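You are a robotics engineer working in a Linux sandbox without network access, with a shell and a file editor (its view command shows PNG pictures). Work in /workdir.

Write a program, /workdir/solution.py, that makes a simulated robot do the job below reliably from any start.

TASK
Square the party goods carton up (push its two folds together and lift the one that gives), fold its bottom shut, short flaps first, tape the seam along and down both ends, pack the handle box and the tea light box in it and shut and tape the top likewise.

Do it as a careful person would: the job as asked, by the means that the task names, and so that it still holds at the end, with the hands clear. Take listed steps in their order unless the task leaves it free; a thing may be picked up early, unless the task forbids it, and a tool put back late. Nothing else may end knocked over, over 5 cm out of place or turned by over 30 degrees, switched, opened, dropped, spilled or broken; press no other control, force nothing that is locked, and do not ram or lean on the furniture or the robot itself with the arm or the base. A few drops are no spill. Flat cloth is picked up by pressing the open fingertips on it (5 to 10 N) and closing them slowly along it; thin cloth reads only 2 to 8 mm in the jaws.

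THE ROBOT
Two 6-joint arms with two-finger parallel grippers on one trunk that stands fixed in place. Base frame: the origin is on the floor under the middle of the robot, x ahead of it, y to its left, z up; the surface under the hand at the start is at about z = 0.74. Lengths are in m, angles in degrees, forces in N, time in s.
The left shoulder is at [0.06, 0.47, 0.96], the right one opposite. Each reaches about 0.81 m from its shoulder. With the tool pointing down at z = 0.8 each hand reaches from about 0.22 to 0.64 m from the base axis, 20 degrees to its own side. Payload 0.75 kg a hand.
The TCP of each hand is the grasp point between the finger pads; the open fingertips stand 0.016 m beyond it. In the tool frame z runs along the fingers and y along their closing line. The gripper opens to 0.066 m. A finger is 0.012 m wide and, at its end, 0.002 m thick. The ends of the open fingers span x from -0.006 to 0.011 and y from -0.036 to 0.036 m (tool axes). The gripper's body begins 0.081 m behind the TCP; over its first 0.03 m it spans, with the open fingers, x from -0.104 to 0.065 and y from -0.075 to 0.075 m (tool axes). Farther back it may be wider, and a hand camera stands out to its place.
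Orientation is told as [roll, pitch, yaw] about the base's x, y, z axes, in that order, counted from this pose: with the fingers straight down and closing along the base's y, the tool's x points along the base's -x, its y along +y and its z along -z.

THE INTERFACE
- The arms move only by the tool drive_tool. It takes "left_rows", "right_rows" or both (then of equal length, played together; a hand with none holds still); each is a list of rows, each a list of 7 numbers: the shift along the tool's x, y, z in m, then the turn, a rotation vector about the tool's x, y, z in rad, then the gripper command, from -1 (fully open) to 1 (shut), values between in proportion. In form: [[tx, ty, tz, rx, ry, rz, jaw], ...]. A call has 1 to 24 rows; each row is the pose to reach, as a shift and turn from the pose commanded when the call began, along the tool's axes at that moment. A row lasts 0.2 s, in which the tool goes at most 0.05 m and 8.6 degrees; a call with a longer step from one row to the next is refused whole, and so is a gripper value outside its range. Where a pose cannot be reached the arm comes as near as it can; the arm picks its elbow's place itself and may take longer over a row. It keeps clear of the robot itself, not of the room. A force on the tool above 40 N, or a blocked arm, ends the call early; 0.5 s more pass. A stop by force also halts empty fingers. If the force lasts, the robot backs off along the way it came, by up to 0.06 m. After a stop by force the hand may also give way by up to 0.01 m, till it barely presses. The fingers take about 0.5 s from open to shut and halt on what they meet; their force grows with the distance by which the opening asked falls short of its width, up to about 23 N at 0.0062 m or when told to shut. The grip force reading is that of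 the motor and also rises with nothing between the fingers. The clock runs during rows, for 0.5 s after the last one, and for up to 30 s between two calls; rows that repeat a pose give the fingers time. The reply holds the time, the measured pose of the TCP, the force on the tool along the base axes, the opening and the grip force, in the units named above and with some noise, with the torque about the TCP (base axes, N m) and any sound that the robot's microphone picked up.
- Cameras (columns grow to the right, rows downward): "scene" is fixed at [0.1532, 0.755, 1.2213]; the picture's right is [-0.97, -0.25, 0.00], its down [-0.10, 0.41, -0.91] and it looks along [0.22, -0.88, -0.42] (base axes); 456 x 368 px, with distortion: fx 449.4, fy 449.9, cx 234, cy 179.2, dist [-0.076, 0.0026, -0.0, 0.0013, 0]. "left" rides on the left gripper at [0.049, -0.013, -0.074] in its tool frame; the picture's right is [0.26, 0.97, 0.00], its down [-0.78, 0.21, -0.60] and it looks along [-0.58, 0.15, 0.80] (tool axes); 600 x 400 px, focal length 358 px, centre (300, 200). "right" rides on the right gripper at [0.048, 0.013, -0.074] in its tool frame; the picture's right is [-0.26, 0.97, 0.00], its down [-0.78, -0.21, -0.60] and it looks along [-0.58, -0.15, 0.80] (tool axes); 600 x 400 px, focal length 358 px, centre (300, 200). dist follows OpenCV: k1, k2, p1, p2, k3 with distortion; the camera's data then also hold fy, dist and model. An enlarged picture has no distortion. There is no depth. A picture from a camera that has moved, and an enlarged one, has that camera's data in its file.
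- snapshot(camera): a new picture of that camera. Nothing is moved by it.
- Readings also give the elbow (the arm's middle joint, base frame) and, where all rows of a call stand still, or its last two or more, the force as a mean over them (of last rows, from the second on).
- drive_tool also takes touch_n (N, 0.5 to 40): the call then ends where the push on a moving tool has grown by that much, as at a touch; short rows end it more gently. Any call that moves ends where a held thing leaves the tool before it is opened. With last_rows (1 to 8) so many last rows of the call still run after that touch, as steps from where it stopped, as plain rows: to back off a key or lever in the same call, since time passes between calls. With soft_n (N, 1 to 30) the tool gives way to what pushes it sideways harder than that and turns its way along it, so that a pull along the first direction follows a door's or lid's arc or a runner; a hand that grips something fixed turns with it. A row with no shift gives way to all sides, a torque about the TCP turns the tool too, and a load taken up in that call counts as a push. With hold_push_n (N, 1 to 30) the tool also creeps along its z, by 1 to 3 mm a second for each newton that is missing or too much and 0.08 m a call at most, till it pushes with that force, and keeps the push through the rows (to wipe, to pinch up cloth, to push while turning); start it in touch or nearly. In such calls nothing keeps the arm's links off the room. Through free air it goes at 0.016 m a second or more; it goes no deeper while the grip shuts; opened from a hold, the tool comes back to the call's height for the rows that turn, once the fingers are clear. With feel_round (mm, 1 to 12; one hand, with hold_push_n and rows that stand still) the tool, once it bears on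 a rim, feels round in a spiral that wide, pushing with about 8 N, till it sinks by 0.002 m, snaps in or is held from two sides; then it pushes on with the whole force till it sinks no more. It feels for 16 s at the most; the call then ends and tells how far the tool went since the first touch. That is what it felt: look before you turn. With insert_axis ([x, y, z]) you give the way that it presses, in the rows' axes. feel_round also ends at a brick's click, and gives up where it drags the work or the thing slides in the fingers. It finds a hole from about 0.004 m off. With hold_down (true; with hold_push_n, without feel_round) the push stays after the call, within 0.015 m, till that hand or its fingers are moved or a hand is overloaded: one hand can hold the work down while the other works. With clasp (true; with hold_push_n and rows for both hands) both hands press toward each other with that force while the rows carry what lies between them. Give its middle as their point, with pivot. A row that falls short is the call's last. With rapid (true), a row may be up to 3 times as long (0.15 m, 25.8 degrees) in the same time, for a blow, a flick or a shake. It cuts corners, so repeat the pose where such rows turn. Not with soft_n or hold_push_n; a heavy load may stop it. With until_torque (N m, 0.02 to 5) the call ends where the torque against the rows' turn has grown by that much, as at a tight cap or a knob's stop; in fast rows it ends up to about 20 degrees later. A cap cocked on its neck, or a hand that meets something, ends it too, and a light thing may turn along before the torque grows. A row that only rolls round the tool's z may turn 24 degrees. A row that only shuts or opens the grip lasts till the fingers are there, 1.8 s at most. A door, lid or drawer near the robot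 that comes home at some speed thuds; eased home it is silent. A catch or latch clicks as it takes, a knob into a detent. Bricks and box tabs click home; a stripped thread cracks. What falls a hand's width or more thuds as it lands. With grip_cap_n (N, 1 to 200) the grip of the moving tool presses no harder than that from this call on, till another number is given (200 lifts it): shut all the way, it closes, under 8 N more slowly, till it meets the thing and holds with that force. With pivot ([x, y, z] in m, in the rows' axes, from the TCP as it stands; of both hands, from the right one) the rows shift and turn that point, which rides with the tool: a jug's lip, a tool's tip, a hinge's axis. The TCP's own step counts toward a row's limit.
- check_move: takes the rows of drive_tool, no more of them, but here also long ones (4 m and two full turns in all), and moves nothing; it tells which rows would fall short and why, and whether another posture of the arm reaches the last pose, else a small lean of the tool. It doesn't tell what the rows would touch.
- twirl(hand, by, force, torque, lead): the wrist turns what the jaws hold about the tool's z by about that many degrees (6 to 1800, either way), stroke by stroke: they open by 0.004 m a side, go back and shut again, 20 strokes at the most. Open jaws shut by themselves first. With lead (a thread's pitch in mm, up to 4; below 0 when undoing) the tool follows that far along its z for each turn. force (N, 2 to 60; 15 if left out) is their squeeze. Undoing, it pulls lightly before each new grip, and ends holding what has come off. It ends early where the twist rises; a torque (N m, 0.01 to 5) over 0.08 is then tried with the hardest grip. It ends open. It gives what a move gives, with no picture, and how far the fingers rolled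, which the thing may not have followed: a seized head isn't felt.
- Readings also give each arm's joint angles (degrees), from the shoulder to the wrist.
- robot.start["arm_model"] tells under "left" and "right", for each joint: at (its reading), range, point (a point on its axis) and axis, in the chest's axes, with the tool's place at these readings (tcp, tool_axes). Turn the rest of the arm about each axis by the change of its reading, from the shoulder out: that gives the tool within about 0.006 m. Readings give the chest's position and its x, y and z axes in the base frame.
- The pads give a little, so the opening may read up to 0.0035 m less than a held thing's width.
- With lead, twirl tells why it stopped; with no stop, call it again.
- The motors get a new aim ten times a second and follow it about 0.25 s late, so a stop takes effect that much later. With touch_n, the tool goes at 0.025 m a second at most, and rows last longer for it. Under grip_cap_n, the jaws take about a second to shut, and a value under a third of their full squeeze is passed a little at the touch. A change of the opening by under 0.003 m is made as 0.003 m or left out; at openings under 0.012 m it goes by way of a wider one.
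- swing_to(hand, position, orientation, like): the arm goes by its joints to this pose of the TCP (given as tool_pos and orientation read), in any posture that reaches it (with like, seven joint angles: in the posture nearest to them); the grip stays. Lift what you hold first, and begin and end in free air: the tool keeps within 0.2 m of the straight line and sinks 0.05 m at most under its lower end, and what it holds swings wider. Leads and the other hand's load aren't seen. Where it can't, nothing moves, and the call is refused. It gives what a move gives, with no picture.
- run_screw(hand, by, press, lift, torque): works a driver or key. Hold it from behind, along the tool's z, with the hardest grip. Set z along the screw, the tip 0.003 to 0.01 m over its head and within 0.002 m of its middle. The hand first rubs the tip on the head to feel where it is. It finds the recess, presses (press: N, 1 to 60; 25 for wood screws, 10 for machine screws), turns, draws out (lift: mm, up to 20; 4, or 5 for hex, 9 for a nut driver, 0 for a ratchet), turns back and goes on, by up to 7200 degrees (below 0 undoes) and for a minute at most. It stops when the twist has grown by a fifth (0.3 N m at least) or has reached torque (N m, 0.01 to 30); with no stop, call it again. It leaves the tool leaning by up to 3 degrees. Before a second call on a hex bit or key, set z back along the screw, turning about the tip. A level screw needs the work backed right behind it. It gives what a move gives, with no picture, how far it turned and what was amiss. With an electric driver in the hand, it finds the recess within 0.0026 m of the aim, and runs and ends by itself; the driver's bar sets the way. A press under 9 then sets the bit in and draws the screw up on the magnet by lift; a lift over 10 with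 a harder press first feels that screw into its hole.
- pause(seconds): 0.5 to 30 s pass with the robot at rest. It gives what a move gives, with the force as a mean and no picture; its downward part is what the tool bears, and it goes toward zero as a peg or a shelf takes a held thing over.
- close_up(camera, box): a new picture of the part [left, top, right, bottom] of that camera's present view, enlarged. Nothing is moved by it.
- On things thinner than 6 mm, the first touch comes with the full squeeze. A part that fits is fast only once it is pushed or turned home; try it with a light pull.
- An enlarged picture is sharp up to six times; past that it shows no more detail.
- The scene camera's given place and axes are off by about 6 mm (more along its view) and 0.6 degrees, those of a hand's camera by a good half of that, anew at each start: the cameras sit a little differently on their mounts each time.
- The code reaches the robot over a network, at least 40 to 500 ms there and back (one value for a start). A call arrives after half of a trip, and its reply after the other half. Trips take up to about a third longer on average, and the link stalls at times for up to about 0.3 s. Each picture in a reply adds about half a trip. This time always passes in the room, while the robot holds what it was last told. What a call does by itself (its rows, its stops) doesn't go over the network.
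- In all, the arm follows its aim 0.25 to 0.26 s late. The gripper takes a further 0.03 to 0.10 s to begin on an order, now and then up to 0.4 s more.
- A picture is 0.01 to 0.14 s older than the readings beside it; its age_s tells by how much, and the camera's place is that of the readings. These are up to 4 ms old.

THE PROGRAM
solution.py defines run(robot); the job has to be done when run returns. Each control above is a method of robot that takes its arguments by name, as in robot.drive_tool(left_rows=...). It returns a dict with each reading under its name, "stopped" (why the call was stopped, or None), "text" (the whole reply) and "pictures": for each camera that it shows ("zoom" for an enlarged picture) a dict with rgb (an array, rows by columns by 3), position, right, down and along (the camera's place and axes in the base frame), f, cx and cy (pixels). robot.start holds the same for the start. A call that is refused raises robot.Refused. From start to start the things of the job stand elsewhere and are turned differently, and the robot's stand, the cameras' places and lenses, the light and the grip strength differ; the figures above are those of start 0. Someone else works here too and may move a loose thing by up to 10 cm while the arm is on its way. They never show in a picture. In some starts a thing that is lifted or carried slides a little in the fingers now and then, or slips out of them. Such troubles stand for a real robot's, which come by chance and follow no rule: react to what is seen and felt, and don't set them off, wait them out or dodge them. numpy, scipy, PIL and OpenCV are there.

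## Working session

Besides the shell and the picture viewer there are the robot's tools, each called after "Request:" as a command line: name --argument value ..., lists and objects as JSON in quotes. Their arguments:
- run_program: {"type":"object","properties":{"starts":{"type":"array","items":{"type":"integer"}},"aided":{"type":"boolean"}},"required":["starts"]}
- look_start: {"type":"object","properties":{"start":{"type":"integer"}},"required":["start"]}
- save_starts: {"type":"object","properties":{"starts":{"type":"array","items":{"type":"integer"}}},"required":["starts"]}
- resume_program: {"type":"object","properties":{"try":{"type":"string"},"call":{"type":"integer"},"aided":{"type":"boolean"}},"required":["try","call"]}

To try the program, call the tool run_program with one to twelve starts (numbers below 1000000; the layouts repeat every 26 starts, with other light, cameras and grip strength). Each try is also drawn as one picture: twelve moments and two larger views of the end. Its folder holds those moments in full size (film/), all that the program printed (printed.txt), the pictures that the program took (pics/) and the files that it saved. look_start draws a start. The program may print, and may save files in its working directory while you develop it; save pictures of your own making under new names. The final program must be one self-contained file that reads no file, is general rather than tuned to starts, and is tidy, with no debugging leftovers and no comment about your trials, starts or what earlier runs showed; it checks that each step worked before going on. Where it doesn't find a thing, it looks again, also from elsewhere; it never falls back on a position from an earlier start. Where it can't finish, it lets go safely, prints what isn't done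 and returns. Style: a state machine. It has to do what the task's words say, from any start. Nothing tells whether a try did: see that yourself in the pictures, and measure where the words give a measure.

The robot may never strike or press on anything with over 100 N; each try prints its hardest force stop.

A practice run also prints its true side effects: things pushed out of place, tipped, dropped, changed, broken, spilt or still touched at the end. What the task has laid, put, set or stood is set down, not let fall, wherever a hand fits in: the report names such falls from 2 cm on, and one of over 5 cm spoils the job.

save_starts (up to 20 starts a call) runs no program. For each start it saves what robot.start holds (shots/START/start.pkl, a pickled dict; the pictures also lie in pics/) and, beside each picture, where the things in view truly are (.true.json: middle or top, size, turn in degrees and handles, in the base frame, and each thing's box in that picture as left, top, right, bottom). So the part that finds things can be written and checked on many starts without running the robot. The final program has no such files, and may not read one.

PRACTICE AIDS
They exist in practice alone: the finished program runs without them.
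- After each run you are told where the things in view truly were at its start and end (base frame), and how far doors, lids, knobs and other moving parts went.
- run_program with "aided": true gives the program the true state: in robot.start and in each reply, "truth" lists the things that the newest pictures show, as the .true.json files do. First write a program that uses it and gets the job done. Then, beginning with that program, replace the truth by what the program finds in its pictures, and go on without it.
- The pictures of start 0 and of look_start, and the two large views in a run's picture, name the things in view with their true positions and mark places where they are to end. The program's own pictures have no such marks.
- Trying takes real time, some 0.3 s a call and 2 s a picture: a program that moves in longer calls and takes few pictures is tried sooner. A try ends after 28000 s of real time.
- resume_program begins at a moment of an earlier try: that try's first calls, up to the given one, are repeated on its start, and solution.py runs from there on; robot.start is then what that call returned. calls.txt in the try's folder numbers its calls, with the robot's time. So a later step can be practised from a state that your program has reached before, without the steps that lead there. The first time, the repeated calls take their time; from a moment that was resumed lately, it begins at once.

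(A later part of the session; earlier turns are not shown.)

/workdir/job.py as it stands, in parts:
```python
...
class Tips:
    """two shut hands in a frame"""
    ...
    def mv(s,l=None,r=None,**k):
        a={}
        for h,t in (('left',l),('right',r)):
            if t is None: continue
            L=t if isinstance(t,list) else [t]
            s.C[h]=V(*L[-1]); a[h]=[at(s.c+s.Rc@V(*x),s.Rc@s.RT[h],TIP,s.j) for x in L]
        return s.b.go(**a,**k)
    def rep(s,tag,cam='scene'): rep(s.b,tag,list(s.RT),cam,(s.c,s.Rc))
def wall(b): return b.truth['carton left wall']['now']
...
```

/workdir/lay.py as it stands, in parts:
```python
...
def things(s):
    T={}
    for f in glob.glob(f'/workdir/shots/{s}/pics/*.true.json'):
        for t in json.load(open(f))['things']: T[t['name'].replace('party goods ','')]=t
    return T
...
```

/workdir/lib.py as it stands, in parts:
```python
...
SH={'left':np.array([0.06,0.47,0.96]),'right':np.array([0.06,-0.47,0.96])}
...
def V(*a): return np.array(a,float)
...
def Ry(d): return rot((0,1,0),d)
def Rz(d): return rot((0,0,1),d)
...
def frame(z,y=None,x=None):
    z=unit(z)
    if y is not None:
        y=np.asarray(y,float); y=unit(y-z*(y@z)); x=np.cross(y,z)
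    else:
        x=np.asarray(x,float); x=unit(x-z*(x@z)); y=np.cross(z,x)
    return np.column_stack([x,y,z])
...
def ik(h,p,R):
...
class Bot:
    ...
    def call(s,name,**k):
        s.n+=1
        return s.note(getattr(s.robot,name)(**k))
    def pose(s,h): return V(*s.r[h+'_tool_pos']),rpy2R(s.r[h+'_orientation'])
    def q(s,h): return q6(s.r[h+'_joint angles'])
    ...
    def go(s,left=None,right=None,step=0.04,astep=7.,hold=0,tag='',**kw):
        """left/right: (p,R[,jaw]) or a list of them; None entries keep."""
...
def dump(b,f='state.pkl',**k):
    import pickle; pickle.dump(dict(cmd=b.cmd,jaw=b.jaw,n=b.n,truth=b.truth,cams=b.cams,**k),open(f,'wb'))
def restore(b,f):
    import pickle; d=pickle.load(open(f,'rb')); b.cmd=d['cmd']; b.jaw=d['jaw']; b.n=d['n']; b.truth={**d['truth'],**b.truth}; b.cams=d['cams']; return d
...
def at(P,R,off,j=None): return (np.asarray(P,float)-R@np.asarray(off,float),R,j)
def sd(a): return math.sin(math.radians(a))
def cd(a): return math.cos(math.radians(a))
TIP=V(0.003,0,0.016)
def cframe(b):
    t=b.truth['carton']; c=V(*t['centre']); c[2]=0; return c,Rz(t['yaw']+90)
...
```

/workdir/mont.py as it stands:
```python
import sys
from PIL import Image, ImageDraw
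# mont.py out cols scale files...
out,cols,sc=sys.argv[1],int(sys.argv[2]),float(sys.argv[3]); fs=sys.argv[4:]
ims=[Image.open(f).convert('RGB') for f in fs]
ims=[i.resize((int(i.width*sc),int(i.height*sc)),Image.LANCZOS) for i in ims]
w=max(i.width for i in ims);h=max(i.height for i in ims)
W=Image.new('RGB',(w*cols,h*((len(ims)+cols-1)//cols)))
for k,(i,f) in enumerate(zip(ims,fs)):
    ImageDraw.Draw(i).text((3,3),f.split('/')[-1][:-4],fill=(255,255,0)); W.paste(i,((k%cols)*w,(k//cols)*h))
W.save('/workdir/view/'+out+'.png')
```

Request:
run_program --starts '[7]' --aided true

```text
start 7: the program ran to its end; ended at 42 s after 39 calls; force stops 0; side effects: parcel back is still touched; goods handles is still touched; picture: runs/021_start7/film.png
truly, at the start (base frame, m): party goods carton middle [0.387, -0.025, 0.742], turned -90.0 degrees; handle box middle [0.359, 0.245, 0.759], turned -70.0 degrees; party goods carton inside top [0.332, -0.025, 0.828], turned -90.0 degrees; tea light box middle [0.573, 0.256, 0.758], turned 177.0 degrees; party goods carton left bottom flap middle [0.287, 0.011, 0.749], turned to 0.0 degrees (shut 90.0, open 0.0); party goods carton front bottom flap middle [0.283, -0.025, 0.742], turned to 0.0 degrees (shut 90.0, open 0.0); party goods carton back bottom flap middle [0.282, -0.194, 0.752], turned to 0.0 degrees (shut 90.0, open 0.0); party goods carton left wall middle [0.387, 0.01, 0.749], turned to 2.0 degrees (shut 90.0, open 0.0); party goods carton back wall middle [0.386, -0.195, 0.752], turned to 178.0 degrees (shut 90.0, open 0.0); party goods carton left top flap middle [0.487, 0.009, 0.749], turned to 0.0 degrees (shut 90.0, open 0.0); party goods carton front top flap middle [0.491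, -0.026, 0.742], turned to 0.0 degrees (shut 90.0, open 0.0); party goods carton back top flap middle [0.49, -0.196, 0.752], turned to 0.0 degrees (shut 90.0, open 0.0)
truly, at the end (base frame, m): party goods carton middle [0.416, -0.051, 0.742], turned -92.0 degrees; handle box middle [0.369, 0.254, 0.767], turned -92.0 degrees; tea light box middle [0.573, 0.256, 0.758], turned 177.0 degrees; party goods carton left wall middle [0.419, 0.027, 0.818], turned to 59.0 degrees (shut 90.0, open 0.0); party goods carton right wall middle [0.409, -0.216, 0.816], turned to 59.0 degrees (shut 90.0, open 0.0); party goods carton back wall middle [0.412, -0.138, 0.891], turned to 121.0 degrees (shut 90.0, open 0.0); party goods carton right bottom flap middle [0.309, -0.212, 0.815], turned to -0.0 degrees (shut 90.0, open 0.0); party goods carton left bottom flap middle [0.319, 0.031, 0.818], turned to 0.0 degrees (shut 90.0, open 0.0); party goods carton left top flap middle [0.519, 0.023, 0.818], turned to 0.0 degrees (shut 90.0, open 0.0); party goods carton right top flap middle [0.509, -0.22, 0.815], turned to 0.0 degrees (shut 90.0, open 0.0); party goods carton back bottom flap middle [0.309, -0.134, 0.891], turned to 0.0 degrees (shut 90.0, open 0.0); party goods carton back top flap middle [0.516, -0.142, 0.891], turned to 0.0 degrees (shut 90.0, open 0.0); party goods carton front bottom flap middle [0.312, -0.047, 0.742], turned to 0.2 degrees (shut 90.0, open 0.0); blue tape gun middle [0.438, -0.541, 0.769], turned -3.0 degrees; carton leaflet middle [0.753, -0.084, 0.873], turned -92.0 degrees
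truly, parts that move: party goods carton left bottom flap turns from 90 (shut) to 0 (open) degrees: 0 at the start, 0 to 0 on the way, 0 at the end; party goods carton front bottom flap turns from 90 (shut) to 0 (open) degrees: 0 at the start, 0 to 0.2 on the way, 0.2 at the end; party goods carton back bottom flap turns from 90 (shut) to 0 (open) degrees: 0 at the start, 0 to 0 on the way, 0 at the end; party goods carton left wall turns from 90 (shut) to 0 (open) degrees: 2 at the start, 2 to 135 on the way, 59 at the end; party goods carton back wall turns from 90 (shut) to 0 (open) degrees: 178 at the start, 45 to 178 on the way, 121 at the end; party goods carton left top flap turns from 90 (shut) to 0 (open) degrees: 0 at the start, 0 to 0 on the way, 0 at the end; party goods carton front top flap turns from 90 (shut) to 0 (open) degrees: 0 at the start, 0 to 0.4 on the way, 0.4 at the end; party goods carton back top flap turns from 90 (shut) to 0 (open) degrees: 0 at the start, 0 to 0 on the way, 0 at the end
19 738] F[-10  26  17] r[   7 -291  747] F[  5 -19   0] 
[10] lift  l[ 15 119 738] F[-9 23 16] r[   7 -289  770] F[  5 -16  -5]     C [0.398, -0.023, 0.742] -91.0 0 bbf=0 btf=0 bw=170 fbf=0 ftf=0 lbf=0 ltf=0 lw=10
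[12] 50  l[ 24 122 738] F[-7 12  5] r[  11 -233  866] F[ 1 -4 -2]     C [0.404, -0.022, 0.742] -93.0 0 bbf=0 btf=0 bw=132 fbf=0 ftf=0 lbf=0 ltf=0 lw=48 rbf=-0
[14] tilt  l[ 29 121 741] F[1 4 3] r[   9 -230  868] F[ 0 -4 -1]     C [0.414, -0.021, 0.743] -95.0 1 bbf=0 btf=0 bw=131 fbf=0 ftf=0 lbf=0 ltf=0 lw=49 rbf=-0
[16] 90  l[ 24 117 741] F[1 2 1] r[   8 -121  913] F[-4 -7  2]     C [0.405, -0.026, 0.744] -97.0 1 bbf=0 btf=0 bw=89 fbf=0 ftf=0 lbf=0 ltf=0 lw=91 rbf=-0 rtf=-0
[18] back 80  l[ 23 117 741] F[0 1 1] r[   7 -149  911] F[5 3 1]     C [0.405, -0.026, 0.744] -96.0 1 bbf=0 btf=0 bw=98 fbf=0 ftf=0 lbf=0 ltf=0 lw=82 rbf=-0 rtf=-0
[20] back 70  l[ 22 117 740] F[0 1 1] r[   8 -180  902] F[6 1 0]     C [0.407, -0.026, 0.743] -95.0 1 bbf=0 btf=0 bw=109 fbf=0 ftf=0 lbf=0 ltf=0 lw=71 rbf=-0 rtf=-0
[22] back 60  l[ 22 116 741] F[0 2 1] r[   7 -206  889] F[ 6  1 -1]     C [0.407, -0.027, 0.743] -95.0 1 bbf=0 btf=0 bw=119 fbf=0 ftf=0 lbf=0 ltf=0 lw=61 rbf=-0
[24] back 50  l[ 20 115 741] F[0 2 2] r[   6 -230  876] F[5 1 0]     C [0.407, -0.028, 0.743] -95.0 1 bbf=0 btf=0 bw=128 fbf=0 ftf=0 lbf=0 ltf=0 lw=52 rbf=-0
[26] 115  l[ 28 123 740] F[2 7 0] r[ 19 -62 895] F[ -6 -13   1]     C [0.417, -0.083, 0.77] -92.0 4 bbf=0 btf=0 bw=45 fbf=0 ftf=0 lbf=0 ltf=0 lw=135 rbf=-0 rtf=-0 rw=135
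[28] back 105  l[ 19 114 740] F[0 1 1] r[  9 -76 904] F[ 6  4 -1]     C [0.409, -0.065, 0.744] -93.0 1 bbf=0 btf=0 bw=65 fbf=0 ftf=0 lbf=0 ltf=0 lw=115 rbf=-0 rtf=0 rw=115
[30] back 95  l[ 19 114 740] F[0 0 1] r[   7 -103  912] F[7 5 0]     C [0.408, -0.065, 0.742] -93.0 0 bbf=0 btf=0 bw=76 fbf=0 ftf=0 lbf=0 ltf=0 lw=104 rbf=-0 rtf=0
[32] back 85  l[ 18 114 740] F[1 1 1] r[   6 -129  916] F[4 5 3]     C [0.408, -0.065, 0.742] -93.0 0 bbf=0 btf=0 bw=85 fbf=0 ftf=0 lbf=0 ltf=0 lw=95 rbf=-0 rtf=0
[34] back 75  l[ 18 113 740] F[0 1 0] r[   5 -157  916] F[4 2 8]     C [0.408, -0.065, 0.742] -93.0 0 bbf=0 btf=0 bw=94 fbf=0 ftf=0 lbf=0 ltf=0 lw=86 rbf=-0 rtf=0
[36] back 65  l[ 18 113 740] F[0 1 1] r[  11 -190  908] F[ 2  0 10]     C [0.415, -0.06, 0.742] -92.0 0 bbf=0 btf=0 bw=107 fbf=0 ftf=0 lbf=0 ltf=0 lw=73 rbf=-0 rtf=0
[38] back 55  l[ 18 113 740] F[0 0 1] r[  10 -219  892] F[-1 -1  5]     C [0.416, -0.051, 0.742] -92.0 0 bbf=0 btf=0 bw=121 fbf=0 ftf=0 lbf=0 ltf=0 lw=59 rbf=-0
```

```bash
cd /workdir; cat runs/021_start7/calls.txt | tail -12 | cut -c1-200; cat > solution.py <<'EOF'
import sys; sys.path.insert(0,'/workdir')
from job import *
def run(robot):
    b=Bot(robot,False); b.n=33
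    b.call('pause',seconds=0.5); b.cmd={h:b.pose(h) for h in SH}; rep(b,'0')
    p,R=b.cmd['right']; pl,Rl=b.cmd['left']
    b.go(right=[(p+V(0,-0.01,0.03),R),(p+V(0,-0.10,0.06),R)],left=[(pl+V(0,0.01,0.03),Rl),(pl+V(0,0.05,0.1),Rl)],step=0.015,hold=3); rep(b,'off')
    c,Rc=cframe(b); th=wall(b); print(th)
    # clasp
    zc=0.84
    RL=Rc@frame((0,-1,0),y=(0,0,1)); RR=Rc@frame((0,1,0),y=(0,0,-1))
    print(RL,RR)
    for h,Rt,y in (('left',RL,0.2),('right',RR,-0.25)):
        for f in (0,180):
            for a in (0,45,90):
                print(h,f,a,[np.round(q) for q in ik(h,c+Rc@V(0,y,0.9),Rc@Ry(a)@Rc.T@Rt@Rz(f))],b.q(h))
    dump(b)
EOF
```

```text
28 35.3 s drive_tool
29 35.4 s snapshot
30 36.7 s drive_tool
31 36.8 s snapshot
32 38.1 s drive_tool
33 38.2 s snapshot
34 39.5 s drive_tool
35 39.6 s snapshot
36 40.9 s drive_tool
37 41.0 s snapshot
38 42.3 s drive_tool
39 42.4 s snapshot
```

Request:
resume_program --try "021_start7" --call 33 --aided true

```text
start 7: the program ran to its end; ended at 43 s after 4 calls; force stops 0; side effects: none; picture: runs/022_start7/film.png
truly, at the start (base frame, m): party goods carton middle [0.387, -0.025, 0.742], turned -90.0 degrees; handle box middle [0.359, 0.245, 0.759], turned -70.0 degrees; party goods carton inside top [0.332, -0.025, 0.828], turned -90.0 degrees; tea light box middle [0.573, 0.256, 0.758], turned 177.0 degrees; party goods carton left bottom flap middle [0.287, 0.011, 0.749], turned to 0.0 degrees (shut 90.0, open 0.0); party goods carton front bottom flap middle [0.283, -0.025, 0.742], turned to 0.0 degrees (shut 90.0, open 0.0); party goods carton back bottom flap middle [0.282, -0.194, 0.752], turned to 0.0 degrees (shut 90.0, open 0.0); party goods carton left wall middle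 [0.387, 0.01, 0.749], turned to 2.0 degrees (shut 90.0, open 0.0); party goods carton back wall middle [0.386, -0.195, 0.752], turned to 178.0 degrees (shut 90.0, open 0.0); party goods carton left top flap middle [0.487, 0.009, 0.749], turned to 0.0 degrees (shut 90.0, open 0.0); party goods carton front top flap middle [0.491, -0.026, 0.742], turned to 0.0 degrees (shut 90.0, open 0.0); party goods carton back top flap middle [0.49, -0.196, 0.752], turned to 0.0 degrees (shut 90.0, open 0.0)
truly, at the end (base frame, m): party goods carton middle [0.408, -0.065, 0.742], turned -93.0 degrees; handle box middle [0.368, 0.254, 0.767], turned -93.0 degrees; tea light box middle [0.573, 0.256, 0.758], turned 177.0 degrees; party goods carton left wall middle [0.413, 0.032, 0.826], turned to 73.5 degrees (shut 90.0, open 0.0); party goods carton left bottom flap middle [0.313, 0.037, 0.826], turned to 0.0 degrees (shut 90.0, open 0.0); party goods carton left top flap middle [0.513, 0.028, 0.826], turned to 0.0 degrees (shut 90.0, open 0.0); party goods carton right wall middle [0.402, -0.211, 0.825], turned to 73.5 degrees (shut 90.0, open 0.0); party goods carton back wall middle [0.406, -0.114, 0.908], turned to 106.5 degrees (shut 90.0, open 0.0); party goods carton right bottom flap middle [0.302, -0.207, 0.824], turned to -0.0 degrees (shut 90.0, open 0.0); party goods carton right top flap middle [0.501, -0.216, 0.824], turned to 0.0 degrees (shut 90.0, open 0.0); party goods carton back bottom flap middle [0.302, -0.109, 0.908], turned to 0.0 degrees (shut 90.0, open 0.0); party goods carton back top flap middle [0.51, -0.118, 0.908], turned to 0.0 degrees (shut 90.0, open 0.0); party goods carton front bottom flap middle [0.305, -0.061, 0.742], turned to 0.2 degrees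 (shut 90.0, open 0.0); blue tape gun middle [0.438, -0.541, 0.769], turned -3.0 degrees; carton leaflet middle [0.753, -0.084, 0.873], turned -92.0 degrees
truly, parts that move: party goods carton left bottom flap turns from 90 (shut) to 0 (open) degrees: 0 at the start, 0 to 0 on the way, 0 at the end; party goods carton front bottom flap turns from 90 (shut) to 0 (open) degrees: 0 at the start, 0 to 0.2 on the way, 0.2 at the end; party goods carton back bottom flap turns from 90 (shut) to 0 (open) degrees: 0 at the start, 0 to 0 on the way, 0 at the end; party goods carton left wall turns from 90 (shut) to 0 (open) degrees: 2 at the start, 2 to 135 on the way, 73.5 at the end; party goods carton back wall turns from 90 (shut) to 0 (open) degrees: 178 at the start, 45 to 178 on the way, 106.5 at the end; party goods carton left top flap turns from 90 (shut) to 0 (open) degrees: 0 at the start, 0 to 0 on the way, 0 at the end; party goods carton front top flap turns from 90 (shut) to 0 (open) degrees: 0 at the start, 0 to 0.4 on the way, 0.4 at the end; party goods carton back top flap turns from 90 (shut) to 0 (open) degrees: 0 at the start, 0 to 0 on the way, 0 at the end
[34] 0  l[405  89 740] F[0 0 1] r[ 393 -154  916] F[4 4 3]     C [0.408, -0.065, 0.742] -93.0 0 bbf=0 btf=0 bw=85 fbf=0 ftf=0 lbf=0 ltf=0 lw=95 rbf=-0 rtf=0
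[36] off  l[402 137 832] F[ 6 -4 -5] r[ 393 -260  971] F[8 2 0]     C [0.408, -0.065, 0.742] -93.0 0 bbf=0 btf=0 bw=106 fbf=0 ftf=0 lbf=0 ltf=0 lw=74 rbf=-0
73.5
[[ 0.9986  0.     -0.0523]
 [-0.0523  0.     -0.9986]
 [ 0.      1.      0.    ]] [[ 0.9986  0.      0.0523]
 [-0.0523  0.      0.9986]
 [ 0.     -1.      0.    ]]
left 0 0 [array([ 20.,  39., 109., 105.,  81., 121.]), array([ 20.,  39., 109., -75., -81., -59.])] [ 27.6  26.1 110.6  68.   42.5 -24.9]
left 0 45 [array([ 20.,  39., 109., 105.,  81., 166.]), array([ 20.,  39., 109., -75., -81., -14.])] [ 27.6  26.1 110.6  68.   42.5 -24.9]
left 0 90 [array([  20.,   39.,  109.,  105.,   81., -149.]), array([ 20.,  39., 109., -75., -81.,  31.])] [ 27.6  26.1 110.6  68.   42.5 -24.9]
left 180 0 [array([ 20.,  39., 109., 105.,  81., -59.]), array([ 20.,  39., 109., -75., -81., 121.])] [ 27.6  26.1 110.6  68.   42.5 -24.9]
left 180 45 [array([ 20.,  39., 109., 105.,  81., -14.]), array([ 20.,  39., 109., -75., -81., 166.])] [ 27.6  26.1 110.6  68.   42.5 -24.9]
left 180 90 [array([ 20.,  39., 109., 105.,  81.,  31.]), array([  20.,   39.,  109.,  -75.,  -81., -149.])] [ 27.6  26.1 110.6  68.   42.5 -24.9]
right 0 0 [array([ -8.,  33., 125.,  86.,  92., 112.]), array([ -8.,  33., 125., -94., -92., -68.])] [ 17.7   2.3 106.5  29.8  65.8   6.7]
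right 0 45 [array([ -8.,  33., 125.,  86.,  92., 157.]), array([ -8.,  33., 125., -94., -92., -23.])] [ 17.7   2.3 106.5  29.8  65.8   6.7]
right 0 90 [array([  -8.,   33.,  125.,   86.,   92., -158.]), array([ -8.,  33., 125., -94., -92.,  22.])] [ 17.7   2.3 106.5  29.8  65.8   6.7]
right 180 0 [array([ -8.,  33., 125.,  86.,  92., -68.]), array([ -8.,  33., 125., -94., -92., 112.])] [ 17.7   2.3 106.5  29.8  65.8   6.7]
right 180 45 [array([ -8.,  33., 125.,  86.,  92., -23.]), array([ -8.,  33., 125., -94., -92., 157.])] [ 17.7   2.3 106.5  29.8  65.8   6.7]
right 180 90 [array([ -8.,  33., 125.,  86.,  92.,  22.]), array([  -8.,   33.,  125.,  -94.,  -92., -158.])] [ 17.7   2.3 106.5  29.8  65.8   6.7]
```

```bash
cd /workdir; cat > solution.py <<'EOF'
import sys; sys.path.insert(0,'/workdir')
from job import *
def run(robot):
    b=Bot(robot,False); restore(b,'/workdir/runs/022_start7/state.pkl')
    b.call('pause',seconds=0.5)
    c,Rc=cframe(b)
    zc=0.835
    RT={'left':Ry(-45)@frame((0,-1,0),y=(0,0,-1)),'right':Ry(-45)@frame((0,1,0),y=(0,0,1))}
    def H(c,Rc,a,w,dz=0,mid=V(0,0,zc)):
        o={}
        for h,s in (('left',1),('right',-1)):
            o[h]=at(c+Rc@(mid+V(0,s*w,dz)),Rc@Ry(a)@RT[h],TIP,-1)
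        return o
    b.go(**H(c,Rc,0,0.2,0.1)); rep(b,'above',cam=None,fr=(c,Rc))
    b.go(**H(c,Rc,0,0.19,0.004),step=0.02); rep(b,'down',fr=(c,Rc))
    b.go(**H(c,Rc,0,0.125,0.004),step=0.01,hold=1); rep(b,'touch',fr=(c,Rc))
    b.go(**H(c,Rc,0,0.108,0.004),step=0.01,hold=1); rep(b,'sq',fr=(c,Rc))
    b.go(**H(c,Rc,0,0.108,0.1),step=0.02,hold=1); rep(b,'up',fr=(c,Rc))
    c2=V(0.40,-0.08,0)
    b.go(**H(c2,np.eye(3),90,0.108,0.1),step=0.02,astep=5,hold=1); rep(b,'rolled')
    b.go(**H(c2,np.eye(3),90,0.108,0.048),step=0.01,hold=1); rep(b,'set')
    b.go(**H(c2,np.eye(3),90,0.18,0.048),step=0.01,hold=1); rep(b,'open')
    b.go(**H(c2,np.eye(3),90,0.22,0.2),step=0.03,hold=1); rep(b,'away')
    for k,v in b.truth.items():
        if 'carton' in k: print(k,v)
    dump(b)
EOF
```

```text
(no output)
```

Request:
resume_program --try "022_start7" --call 37 --aided true

```text
start 7: the program ran to its end; ended at 66 s after 18 calls; force stops 0; side effects: none; picture: runs/023_start7/film.png
truly, at the start (base frame, m): party goods carton middle [0.387, -0.025, 0.742], turned -90.0 degrees; handle box middle [0.359, 0.245, 0.759], turned -70.0 degrees; party goods carton inside top [0.332, -0.025, 0.828], turned -90.0 degrees; tea light box middle [0.573, 0.256, 0.758], turned 177.0 degrees; party goods carton left bottom flap middle [0.287, 0.011, 0.749], turned to 0.0 degrees (shut 90.0, open 0.0); party goods carton front bottom flap middle [0.283, -0.025, 0.742], turned to 0.0 degrees (shut 90.0, open 0.0); party goods carton back bottom flap middle [0.282, -0.194, 0.752], turned to 0.0 degrees (shut 90.0, open 0.0); party goods carton left wall middle [0.387, 0.01, 0.749], turned to 2.0 degrees (shut 90.0, open 0.0); party goods carton back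 wall middle [0.386, -0.195, 0.752], turned to 178.0 degrees (shut 90.0, open 0.0); party goods carton left top flap middle [0.487, 0.009, 0.749], turned to 0.0 degrees (shut 90.0, open 0.0); party goods carton front top flap middle [0.491, -0.026, 0.742], turned to 0.0 degrees (shut 90.0, open 0.0); party goods carton back top flap middle [0.49, -0.196, 0.752], turned to 0.0 degrees (shut 90.0, open 0.0)
truly, at the end (base frame, m): party goods carton middle [0.373, -0.069, 0.742], turned -91.0 degrees; handle box middle [0.368, 0.254, 0.767], turned -93.0 degrees; tea light box middle [0.573, 0.256, 0.758], turned 177.0 degrees; party goods carton right wall middle [0.369, -0.214, 0.825], turned to 73.5 degrees (shut 90.0, open 0.0); party goods carton right top flap middle [0.469, -0.217, 0.825], turned to 0.4 degrees (shut 90.0, open 0.0); party goods carton back wall middle [0.372, -0.117, 0.908], turned to 106.5 degrees (shut 90.0, open 0.0); party goods carton left wall middle [0.375, 0.029, 0.826], turned to 73.5 degrees (shut 90.0, open 0.0); party goods carton back top flap middle [0.476, -0.119, 0.908], turned to 0.2 degrees (shut 90.0, open 0.0); party goods carton left top flap middle [0.475, 0.027, 0.826], turned to 0.0 degrees (shut 90.0, open 0.0); party goods carton right bottom flap middle [0.269, -0.212, 0.824], turned to -0.0 degrees (shut 90.0, open 0.0); party goods carton left bottom flap middle [0.275, 0.032, 0.826], turned to 0.0 degrees (shut 90.0, open 0.0); party goods carton back bottom flap middle [0.268, -0.114, 0.908], turned to 0.1 degrees (shut 90.0, open 0.0); blue tape gun middle [0.438, -0.541, 0.769], turned -3.0 degrees; party goods carton front top flap middle [0.477, -0.071, 0.742], turned to 0.8 degrees (shut 90.0, open 0.0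); party goods carton front bottom flap middle [0.269, -0.066, 0.743], turned to 1.0 degrees (shut 90.0, open 0.0)
truly, parts that move: party goods carton left bottom flap turns from 90 (shut) to 0 (open) degrees: 0 at the start, 0 to 0 on the way, 0 at the end; party goods carton front bottom flap turns from 90 (shut) to 0 (open) degrees: 0 at the start, 0 to 2.5 on the way, 1 at the end; party goods carton back bottom flap turns from 90 (shut) to 0 (open) degrees: 0 at the start, 0 to 0.1 on the way, 0.1 at the end; party goods carton left wall turns from 90 (shut) to 0 (open) degrees: 2 at the start, 2 to 95.1 on the way, 73.5 at the end; party goods carton back wall turns from 90 (shut) to 0 (open) degrees: 178 at the start, 84.9 to 178 on the way, 106.5 at the end; party goods carton left top flap turns from 90 (shut) to 0 (open) degrees: 0 at the start, 0 to 0 on the way, 0 at the end; party goods carton front top flap turns from 90 (shut) to 0 (open) degrees: 0 at the start, 0 to 0.8 on the way, 0.8 at the end; party goods carton back top flap turns from 90 (shut) to 0 (open) degrees: 0 at the start, 0 to 0.2 on the way, 0.2 at the end
 'pivot': [0.369, -0.237, 0.907], 'now': 106.5, 'shut_open': [90.0, 0.0]}
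carton left top flap {'name': 'party goods carton left top flap', 'centre': [0.475, 0.027, 0.826], 'handles': [[0.51, 0.026, 0.826]], 'moves': 'turns', 'axis': [0.01, 0.28, -0.96], 'pivot': [0.432, 0.028, 0.826], 'now': 0.0, 'shut_open': [90.0, 0.0]}
carton left bottom flap {'name': 'party goods carton left bottom flap', 'centre': [0.275, 0.032, 0.826], 'handles': [[0.241, 0.025, 0.852]], 'moves': 'turns', 'axis': [-0.01, -0.28, 0.96], 'pivot': [0.319, 0.03, 0.826], 'now': 0.0, 'shut_open': [90.0, 0.0]}
carton right bottom flap {'name': 'party goods carton right bottom flap', 'centre': [0.269, -0.212, 0.824], 'handles': [[0.235, -0.203, 0.798]], 'moves': 'turns', 'axis': [0.01, 0.28, -0.96], 'pivot': [0.313, -0.213, 0.824], 'now': -0.0, 'shut_open': [90.0, 0.0]}
carton right top flap {'name': 'party goods carton right top flap', 'centre': [0.469, -0.217, 0.825], 'handles': [[0.504, -0.217, 0.825]], 'moves': 'turns', 'axis': [-0.01, -0.28, 0.96], 'pivot': [0.426, -0.216, 0.824], 'now': 0.4, 'shut_open': [90.0, 0.0]}
carton back bottom flap {'name': 'party goods carton back bottom flap', 'centre': [0.268, -0.114, 0.908], 'handles': [[0.232, -0.152, 0.908]], 'moves': 'turns', 'axis': [-0.02, -1.0, 0.0], 'pivot': [0.311, -0.115, 0.908], 'now': 0.1, 'shut_open': [90.0, 0.0]}
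carton back top flap {'name': 'party goods carton back top flap', 'centre': [0.476, -0.119, 0.908], 'handles': [[0.51, -0.12, 0.908]], 'moves': 'turns', 'axis': [0.02, 1.0, 0.0], 'pivot': [0.432, -0.118, 0.908], 'now': 0.2, 'shut_open': [90.0, 0.0]}
carton front top flap {'name': 'party goods carton front top flap', 'centre': [0.477, -0.071, 0.742], 'handles': [[0.511, -0.072, 0.743]], 'moves': 'turns', 'axis': [-0.02, -1.0, 0.0], 'pivot': [0.434, -0.07, 0.742], 'now': 0.8, 'shut_open': [90.0, 0.0]}
carton front bottom flap {'name': 'party goods carton front bottom flap', 'centre': [0.269, -0.066, 0.743], 'handles': [[0.235, -0.026, 0.743]], 'moves': 'turns', 'axis': [0.02, 1.0, 0.0], 'pivot': [0.312, -0.067, 0.742], 'now': 1.0, 'shut_open': [90.0, 0.0]}
carton leaflet {'name': 'carton leaflet', 'centre': [0.753, -0.084, 0.873], 'size': [0.42, 0.193, 0.265], 'yaw': -92.0, 'tilt': 0, 'foot_top_z': [0.74, 1.005]}
carton right wall {'name': 'party goods carton right wall', 'centre': [0.369, -0.214, 0.825], 'moves': 'turns', 'axis': [-1.0, 0.02, 0.0], 'pivot': [0.37, -0.189, 0.743], 'now': 73.5, 'shut_open': [90.0, 0.0]}
```

```bash
cd /workdir; head -9 runs/023_start7/printed.txt | cut -c1-200; ls runs/023_start7/pics; python3 mont.py a 3 0.9 runs/023_start7/pics/*scene.png
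```

```text
[39] above  l[ -5 198 935] F[-6  1  2] r[  -3 -204  937] F[-5  0  3] 
[40] down  l[ -1 189 839] F[-5  2  5] r[  -1 -194  843] F[-4 -1  5]     C [0.408, -0.065, 0.742] -93.0 0 bbf=0 btf=0 bw=106 fbf=0 lbf=0 ltf=0 lw=74 rbf=-0 rtf=0 rw=74
[42] touch  l[ -4 124 841] F[-6  3  5] r[   1 -131  841] F[-4 -2  4]     C [0.408, -0.065, 0.742] -93.0 0 bbf=0 btf=0 bw=94 fbf=0 lbf=0 ltf=0 lw=86 rbf=-0 rtf=0 rw=86
[44] sq  l[  6 117 841] F[-7 10  7] r[   7 -120  841] F[-5 -7  5]     C [0.416, -0.06, 0.742] -93.0 0 bbf=0 btf=0 bw=92 fbf=0 lbf=0 ltf=0 lw=88 rbf=-0 rtf=0 rw=88
[46] up  l[ 10 117 925] F[ 8  1 -7] r[   8 -120  930] F[ 6 -4 -7]     C [0.417, -0.06, 0.829] -94.0 1 bbf=0 btf=0 bw=94 fbf=0 lbf=0 ltf=0 lw=86 rbf=-0 rtf=0 rw=86
[48] rolled  l[410  40 924] F[ 8  2 -7] r[ 405 -200  937] F[-2 -5  2]     C [0.413, -0.078, 0.832] -91.0 36 bbf=0 btf=0 bw=93 ftf=0 lbf=0 ltf=0 lw=87 rbf=-0 rtf=0 rw=87
[50] set  l[407  39 881] F[-5  9  4] r[ 404 -200  884] F[-5 -5  4]     C [0.384, -0.074, 0.782] -91.0 17 bbf=0 btf=0 bw=93 fbf=2 ftf=0 lbf=0 ltf=0 lw=87 rbf=-0 rtf=0 rw=87
[52] open  l[398  96 876] F[ 5 -4 -7] r[ 401 -262  884] F[ 2  0 -2]     C [0.373, -0.069, 0.742] -91.0 0 bbf=0 btf=0 bw=106 fbf=1 lbf=0 ltf=0 lw=74 rbf=-0 rtf=0 rw=74
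[54] away  l[ 397  137 1028] F[ 5 -2 -5] r[ 400 -305 1028] F[ 1  2 -4]     C [0.373, -0.069, 0.742] -91.0 0 bbf=0 btf=0 bw=106 fbf=1 lbf=0 ltf=0 lw=74 rbf=-0 rtf=0 rw=74
044_scene.json
044_scene.png
049_scene.json
049_scene.png
051_scene.json
051_scene.png
053_scene.json
053_scene.png
055_scene.json
055_scene.png
057_scene.json
057_scene.png
059_scene.json
059_scene.png
061_scene.json
061_scene.png
063_scene.json
063_scene.png
```

View /workdir/view/a.png

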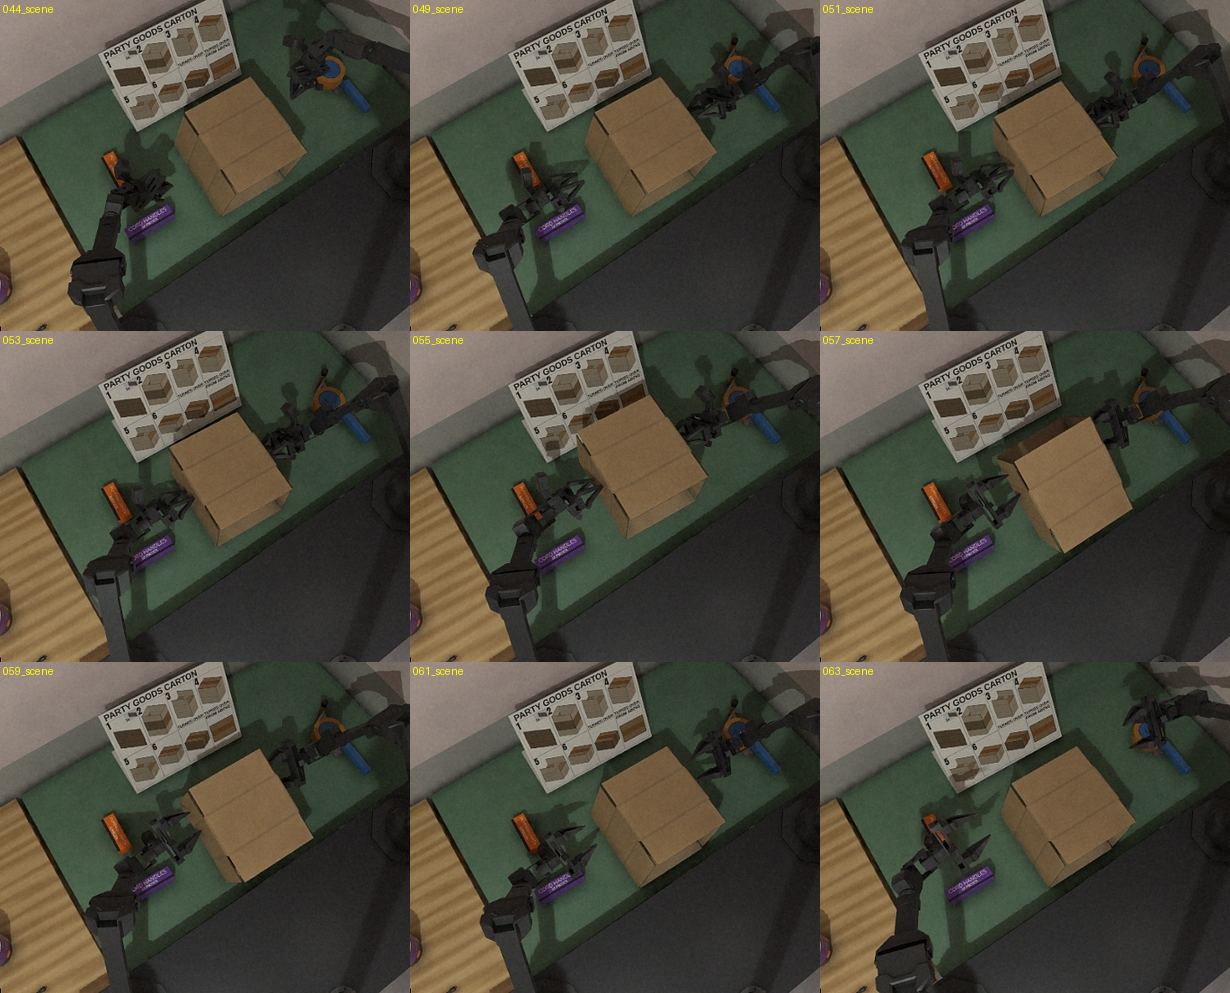

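```bash
cd /workdir; sed -i 's/0\.108/0.088/g; /for k,v in b.truth/,+1d' solution.py; sed -i "s/b.go(\*\*H(c2,np.eye(3),90,0.088,0.1),step=0.02,astep=5,hold=1); rep(b,'rolled')/b.go(**H(c,Rc,45,0.088,0.1),step=0.02,astep=5,hold=1); rep(b,'half'); b.go(**H(c2,np.eye(3),90,0.088,0.1),step=0.02,astep=5,hold=1); rep(b,'rolled')/" solution.py; cat solution.py | tail -12
```

```text
        return o
    b.go(**H(c,Rc,0,0.2,0.1)); rep(b,'above',cam=None,fr=(c,Rc))
    b.go(**H(c,Rc,0,0.19,0.004),step=0.02); rep(b,'down',fr=(c,Rc))
    b.go(**H(c,Rc,0,0.125,0.004),step=0.01,hold=1); rep(b,'touch',fr=(c,Rc))
    b.go(**H(c,Rc,0,0.088,0.004),step=0.01,hold=1); rep(b,'sq',fr=(c,Rc))
    b.go(**H(c,Rc,0,0.088,0.1),step=0.02,hold=1); rep(b,'up',fr=(c,Rc))
    c2=V(0.40,-0.08,0)
    b.go(**H(c,Rc,45,0.088,0.1),step=0.02,astep=5,hold=1); rep(b,'half'); b.go(**H(c2,np.eye(3),90,0.088,0.1),step=0.02,astep=5,hold=1); rep(b,'rolled')
    b.go(**H(c2,np.eye(3),90,0.088,0.048),step=0.01,hold=1); rep(b,'set')
    b.go(**H(c2,np.eye(3),90,0.18,0.048),step=0.01,hold=1); rep(b,'open')
    b.go(**H(c2,np.eye(3),90,0.22,0.2),step=0.03,hold=1); rep(b,'away')
    dump(b)
```

Request:
resume_program --try "022_start7" --call 37 --aided true

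```text
start 7: the program ran to its end; ended at 68 s after 20 calls; force stops 0; side effects: none; picture: runs/024_start7/film.png
truly, at the start (base frame, m): party goods carton middle [0.387, -0.025, 0.742], turned -90.0 degrees; handle box middle [0.359, 0.245, 0.759], turned -70.0 degrees; party goods carton inside top [0.332, -0.025, 0.828], turned -90.0 degrees; tea light box middle [0.573, 0.256, 0.758], turned 177.0 degrees; party goods carton left bottom flap middle [0.287, 0.011, 0.749], turned to 0.0 degrees (shut 90.0, open 0.0); party goods carton front bottom flap middle [0.283, -0.025, 0.742], turned to 0.0 degrees (shut 90.0, open 0.0); party goods carton back bottom flap middle [0.282, -0.194, 0.752], turned to 0.0 degrees (shut 90.0, open 0.0); party goods carton left wall middle [0.387, 0.01, 0.749], turned to 2.0 degrees (shut 90.0, open 0.0); party goods carton back wall middle [0.386, -0.195, 0.752], turned to 178.0 degrees (shut 90.0, open 0.0); party goods carton left top flap middle [0.487, 0.009, 0.749], turned to 0.0 degrees (shut 90.0, open 0.0); party goods carton front top flap middle [0.491, -0.026, 0.742], turned to 0.0 degrees (shut 90.0, open 0.0); party goods carton back top flap middle [0.49, -0.196, 0.752], turned to 0.0 degrees (shut 90.0, open 0.0)
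truly, at the end (base frame, m): party goods carton middle [0.308, -0.075, 0.886], turned -92.0 degrees; handle box middle [0.368, 0.254, 0.767], turned -93.0 degrees; party goods carton inside top [0.395, -0.078, 0.941], turned -92.0 degrees; tea light box middle [0.573, 0.256, 0.758], turned 177.0 degrees; party goods carton left bottom flap middle [0.399, 0.04, 0.986], turned to 0.0 degrees (shut 90.0, open 0.0); party goods carton right bottom flap middle [0.391, -0.203, 0.986], turned to -0.0 degrees (shut 90.0, open 0.0); party goods carton left wall middle [0.399, 0.04, 0.886], turned to 87.2 degrees (shut 90.0, open 0.0); party goods carton right wall middle [0.391, -0.203, 0.886], turned to 87.2 degrees (shut 90.0, open 0.0); party goods carton back bottom flap middle [0.482, -0.088, 0.99], turned to 0.0 degrees (shut 90.0, open 0.0); party goods carton front bottom flap middle [0.309, -0.075, 0.99], turned to 0.2 degrees (shut 90.0, open 0.0); party goods carton left top flap middle [0.399, 0.04, 0.787], turned to 0.0 degrees (shut 90.0, open 0.0); party goods carton right top flap middle [0.391, -0.203, 0.787], turned to 0.0 degrees (shut 90.0, open 0.0); party goods carton back wall middle [0.482, -0.088, 0.886], turned to 92.8 degrees (shut 90.0, open 0.0); blue tape gun middle [0.438, -0.541, 0.769], turned -3.0 degrees; party goods carton back top flap middle [0.482, -0.088, 0.783], turned to -0.1 degrees (shut 90.0, open 0.0); party goods carton front top flap middle [0.309, -0.075, 0.783], turned to 0.6 degrees (shut 90.0, open 0.0)
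truly, parts that move: party goods carton left bottom flap turns from 90 (shut) to 0 (open) degrees: 0 at the start, 0 to 0 on the way, 0 at the end; party goods carton front bottom flap turns from 90 (shut) to 0 (open) degrees: 0 at the start, 0 to 0.2 on the way, 0.2 at the end; party goods carton back bottom flap turns from 90 (shut) to 0 (open) degrees: 0 at the start, 0 to 0 on the way, 0 at the end; party goods carton left wall turns from 90 (shut) to 0 (open) degrees: 2 at the start, 2 to 103.6 on the way, 87.2 at the end; party goods carton back wall turns from 90 (shut) to 0 (open) degrees: 178 at the start, 76.4 to 178 on the way, 92.8 at the end; party goods carton left top flap turns from 90 (shut) to 0 (open) degrees: 0 at the start, 0 to 0 on the way, 0 at the end; party goods carton front top flap turns from 90 (shut) to 0 (open) degrees: 0 at the start, 0 to 0.6 on the way, 0.6 at the end; party goods carton back top flap turns from 90 (shut) to 0 (open) degrees: 0 at the start, -0.1 to 0 on the way, -0.1 at the end
[39] above  l[ -5 198 935] F[-6  1  2] r[  -3 -204  937] F[-5  0  3] 
[40] down  l[ -1 188 839] F[-5  2  5] r[  -1 -194  843] F[-4 -1  5]     C [0.408, -0.065, 0.742] -93.0 0 bbf=0 btf=0 bw=106 fbf=0 lbf=0 ltf=0 lw=74 rbf=-0 rtf=0 rw=74
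[42] touch  l[ -4 124 841] F[-6  3  5] r[   1 -131  842] F[-4 -2  3]     C [0.408, -0.065, 0.742] -93.0 0 bbf=0 btf=0 bw=95 fbf=0 lbf=0 ltf=0 lw=85 rbf=-0 rtf=0 rw=85
[44] sq  l[ 27 119 841] F[-7 20  7] r[  23 -119  842] F[ -5 -17   5]     C [0.434, -0.06, 0.742] -95.0 0 bbf=0 btf=0 bw=92 fbf=0 lbf=0 ltf=0 lw=88 rbf=-0 rtf=0 rw=88
[46] up  l[ 34 119 924] F[ 9 11 -7] r[  25 -119  930] F[  6 -14  -6]     C [0.436, -0.062, 0.828] -96.0 1 bbf=0 btf=0 bw=92 fbf=0 lbf=0 ltf=0 lw=88 rbf=-0 rtf=0 rw=88
[48] half  l[445  53 924] F[ 6 12 -4] r[ 424 -183  931] F[  1 -13  -2]     C [0.364, -0.053, 0.868] -97.0 44 bbf=0 btf=0 bw=91 fbf=0 ftf=0 lbf=0 ltf=0 lw=89 rbf=-0 rtf=0 rw=89
[50] rolled  l[442  45 918] F[10 12 -8] r[ 413 -191  934] F[ -7 -14   3]     C [0.332, -0.074, 0.945] -100.0 88 bbf=0 btf=0 bw=76 fbf=0 ftf=0 lbf=0 ltf=0 lw=104 rbf=-0 rtf=0 rw=104
[52] set  l[440  45 880] F[-4 19  4] r[ 412 -192  882] F[ -7 -16   4]     C [0.333, -0.077, 0.9] -99.0 89 bbf=0 btf=0 bw=76 fbf=0 ftf=0 lbf=0 ltf=0 lw=104 rbf=-0 rtf=0 rw=104
[54] open  l[400  97 875] F[ 6 -4 -7] r[ 402 -262  882] F[ 1  2 -1]     C [0.308, -0.075, 0.886] -92.0 90 bbf=0 btf=-0 bw=93 fbf=0 ftf=1 lbf=0 ltf=0 lw=87 rbf=-0 rtf=0 rw=87
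[56] away  l[ 397  136 1026] F[ 1  0 -3] r[ 398 -304 1031] F[ 1  2 -5]     C [0.308, -0.075, 0.886] -92.0 90 bbf=0 btf=-0 bw=93 fbf=0 ftf=1 lbf=0 ltf=0 lw=87 rbf=-0 rtf=0 rw=87
```

```bash
cd /workdir; cat >> job.py <<'EOF'
def sframe(b):
    """standing carton: centre on table, x across (front->back), y to the left wall"""
    t=b.truth; f=V(*t['carton']['centre']); k=V(*t['carton back wall']['centre']); c=(f+k)/2; c[2]=0
    return c,Rz(t['carton']['yaw']+90)
EOF
cat > solution.py <<'EOF'
import sys; sys.path.insert(0,'/workdir')
from job import *
def run(robot):
    b=Bot(robot,False); restore(b,'/workdir/runs/024_start7/state.pkl')
    b.call('pause',seconds=0.5)
    c,Rc=sframe(b); zt=0.9465
    T=Tips(b,(c,Rc),{'left':frame((0,-sd(35),-cd(35)),y=(-1,0,0)),'right':frame((0,sd(35),-cd(35)),y=(1,0,0))})
    print(T.RT)
    def P(s,a,r=0.055): return V(0,s*(0.12-r*sd(a)+0.008*cd(a)),zt+r*cd(a)+0.008*sd(a))
    T.mv(P(1,0)+V(0,.03,0.01),P(-1,0)+V(0,-.03,0.01)); T.rep('start')
    for top in (45,90,110,135):
        T.mv([P(1,a) for a in range(0,top+1,5)][::2]+[P(1,top)],step=0.015,hold=1); T.rep(top)
        T.mv([P(1,a) for a in range(top,-1,-15)]+[P(1,0)+V(0,.01,0)],step=0.02,hold=1); T.rep('  back')
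    b.call('pause',seconds=10); T.rep('later')
    dump(b)
EOF
```

```text
(no output)
```

Request:
resume_program --try "024_start7" --call 57 --aided true

```text
start 7: the program ran to its end; ended at 107 s after 21 calls; force stops 0; side effects: parcel right bottom is still touched; picture: runs/025_start7/film.png
truly, at the start (base frame, m): party goods carton middle [0.387, -0.025, 0.742], turned -90.0 degrees; handle box middle [0.359, 0.245, 0.759], turned -70.0 degrees; party goods carton inside top [0.332, -0.025, 0.828], turned -90.0 degrees; tea light box middle [0.573, 0.256, 0.758], turned 177.0 degrees; party goods carton left bottom flap middle [0.287, 0.011, 0.749], turned to 0.0 degrees (shut 90.0, open 0.0); party goods carton front bottom flap middle [0.283, -0.025, 0.742], turned to 0.0 degrees (shut 90.0, open 0.0); party goods carton back bottom flap middle [0.282, -0.194, 0.752], turned to 0.0 degrees (shut 90.0, open 0.0); party goods carton left wall middle [0.387, 0.01, 0.749], turned to 2.0 degrees (shut 90.0, open 0.0); party goods carton back wall middle [0.386, -0.195, 0.752], turned to 178.0 degrees (shut 90.0, open 0.0); party goods carton left top flap middle [0.487, 0.009, 0.749], turned to 0.0 degrees (shut 90.0, open 0.0); party goods carton front top flap middle [0.491, -0.026, 0.742], turned to 0.0 degrees (shut 90.0, open 0.0); party goods carton back top flap middle [0.49, -0.196, 0.752], turned to 0.0 degrees (shut 90.0, open 0.0)
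truly, at the end (base frame, m): party goods carton middle [0.287, -0.112, 0.886], turned -77.0 degrees; handle box middle [0.368, 0.254, 0.767], turned -93.0 degrees; party goods carton inside top [0.371, -0.092, 0.941], turned -77.0 degrees; tea light box middle [0.573, 0.256, 0.758], turned 177.0 degrees; party goods carton right bottom flap middle [0.4, -0.243, 0.986], turned to 3.2 degrees (shut 90.0, open 0.0); party goods carton left bottom flap middle [0.345, -0.01, 0.986], turned to 1.5 degrees (shut 90.0, open 0.0); party goods carton back bottom flap middle [0.457, -0.142, 0.99], turned to 0.0 degrees (shut 90.0, open 0.0); party goods carton right wall middle [0.399, -0.246, 0.886], turned to 66.1 degrees (shut 90.0, open 0.0); party goods carton left wall middle [0.345, -0.009, 0.886], turned to 66.1 degrees (shut 90.0, open 0.0); party goods carton front bottom flap middle [0.287, -0.112, 0.99], turned to 0.2 degrees (shut 90.0, open 0.0); party goods carton back wall middle [0.457, -0.142, 0.886], turned to 113.9 degrees (shut 90.0, open 0.0); party goods carton right top flap middle [0.399, -0.246, 0.787], turned to 0.0 degrees (shut 90.0, open 0.0); party goods carton left top flap middle [0.345, -0.009, 0.787], turned to 0.0 degrees (shut 90.0, open 0.0); party goods carton back top flap middle [0.457, -0.142, 0.783], turned to -0.1 degrees (shut 90.0, open 0.0); party goods carton front top flap middle [0.287, -0.112, 0.783], turned to 0.4 degrees (shut 90.0, open 0.0); blue tape gun middle [0.438, -0.541, 0.769], turned -3.0 degrees
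truly, parts that move: party goods carton left bottom flap turns from 90 (shut) to 0 (open) degrees: 0 at the start, 0 to 2.1 on the way, 1.5 at the end; party goods carton front bottom flap turns from 90 (shut) to 0 (open) degrees: 0 at the start, 0 to 0.2 on the way, 0.2 at the end; party goods carton back bottom flap turns from 90 (shut) to 0 (open) degrees: 0 at the start, 0 to 0 on the way, 0 at the end; party goods carton left wall turns from 90 (shut) to 0 (open) degrees: 2 at the start, 2 to 103.6 on the way, 66.1 at the end; party goods carton back wall turns from 90 (shut) to 0 (open) degrees: 178 at the start, 76.4 to 178 on the way, 113.9 at the end; party goods carton left top flap turns from 90 (shut) to 0 (open) degrees: 0 at the start, 0 to 0 on the way, 0 at the end; party goods carton front top flap turns from 90 (shut) to 0 (open) degrees: 0 at the start, 0 to 0.6 on the way, 0.4 at the end; party goods carton back top flap turns from 90 (shut) to 0 (open) degrees: 0 at the start, -0.1 to 0 on the way, -0.1 at the end
{'left': array([[ 0.    , -1.    ,  0.    ],
       [-0.8192,  0.    , -0.5736],
       [ 0.5736,  0.    , -0.8192]]), 'right': array([[-0.    ,  1.    ,  0.    ],
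       [ 0.8192,  0.    ,  0.5736],
       [ 0.5736,  0.    , -0.8192]])}
[59] start  l[  -3  160 1010] F[-8  5 -3] r[  -2 -165 1012] F[-6 -2 -2]     C [0.308, -0.075, 0.886] -92.0 90 bbf=0 btf=-0 bw=93 fbf=0 ftf=1 lbf=0 ltf=0 lw=87 rbf=-0 rtf=0 rw=87
[61] 45  l[ -4  90 990] F[-7  8 -2] r[  -2 -165 1012] F[-4 -2 -2]     C [0.3, -0.104, 0.886] -88.0 90 bbf=0 btf=-0 bw=100 fbf=0 ftf=1 lbf=1 ltf=0 lw=80 rbf=-0 rtf=0 rw=80
[63]   back  l[ -3 138 992] F[ 9 -7  1] r[  -2 -165 1012] F[-5 -2 -2]     C [0.3, -0.104, 0.886] -88.0 90 bbf=0 btf=-0 bw=100 fbf=0 ftf=1 lbf=1 ltf=0 lw=80 rbf=-0 rtf=0 rw=80
[65] 90  l[  3  69 959] F[2 0 5] r[  -1 -165 1012] F[-4 -1  0]     C [0.284, -0.111, 0.886] -78.0 90 bbf=0 btf=-0 bw=112 fbf=0 ftf=1 lbf=2 ltf=0 lw=68 rbf=3 rtf=0 rw=68
[67]   back  l[ -1 137 994] F[ 9 -8  0] r[  -1 -165 1012] F[-4 -2 -1]     C [0.284, -0.111, 0.886] -78.0 90 bbf=0 btf=-0 bw=112 fbf=0 ftf=1 lbf=2 ltf=0 lw=68 rbf=3 rtf=0 rw=68
[69] 110  l[  1  68 940] F[ 1 -1  3] r[   0 -166 1012] F[-2 -1  0]     C [0.286, -0.112, 0.886] -77.0 90 bbf=0 btf=-0 bw=113 fbf=0 ftf=0 lbf=2 ltf=0 lw=67 rbf=3 rtf=0 rw=67
[71]   back  l[  1 138 992] F[ 8 -7  0] r[   0 -166 1012] F[-2 -1 -1]     C [0.286, -0.112, 0.886] -77.0 90 bbf=0 btf=-0 bw=113 fbf=0 ftf=0 lbf=2 ltf=0 lw=67 rbf=3 rtf=0 rw=67
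[73] 135  l[ -4  74 916] F[ 2 -1  2] r[  -1 -166 1012] F[-2 -1  0]     C [0.287, -0.112, 0.886] -77.0 90 bbf=0 btf=-0 bw=114 fbf=0 ftf=0 lbf=2 ltf=0 lw=66 rbf=3 rtf=0 rw=66
[75]   back  l[ -2 135 991] F[10 -7  1] r[  -1 -166 1012] F[-2 -2  0]     C [0.287, -0.112, 0.886] -77.0 90 bbf=0 btf=-0 bw=114 fbf=0 ftf=0 lbf=2 ltf=0 lw=66 rbf=3 rtf=0 rw=66
[77] later  l[ -2 136 992] F[ 6 -5  0] r[   0 -166 1012] F[-1 -1  0]     C [0.287, -0.112, 0.886] -77.0 90 bbf=0 btf=-0 bw=114 fbf=0 ftf=0 lbf=2 ltf=0 lw=66 rbf=3 rtf=0 rw=66
```

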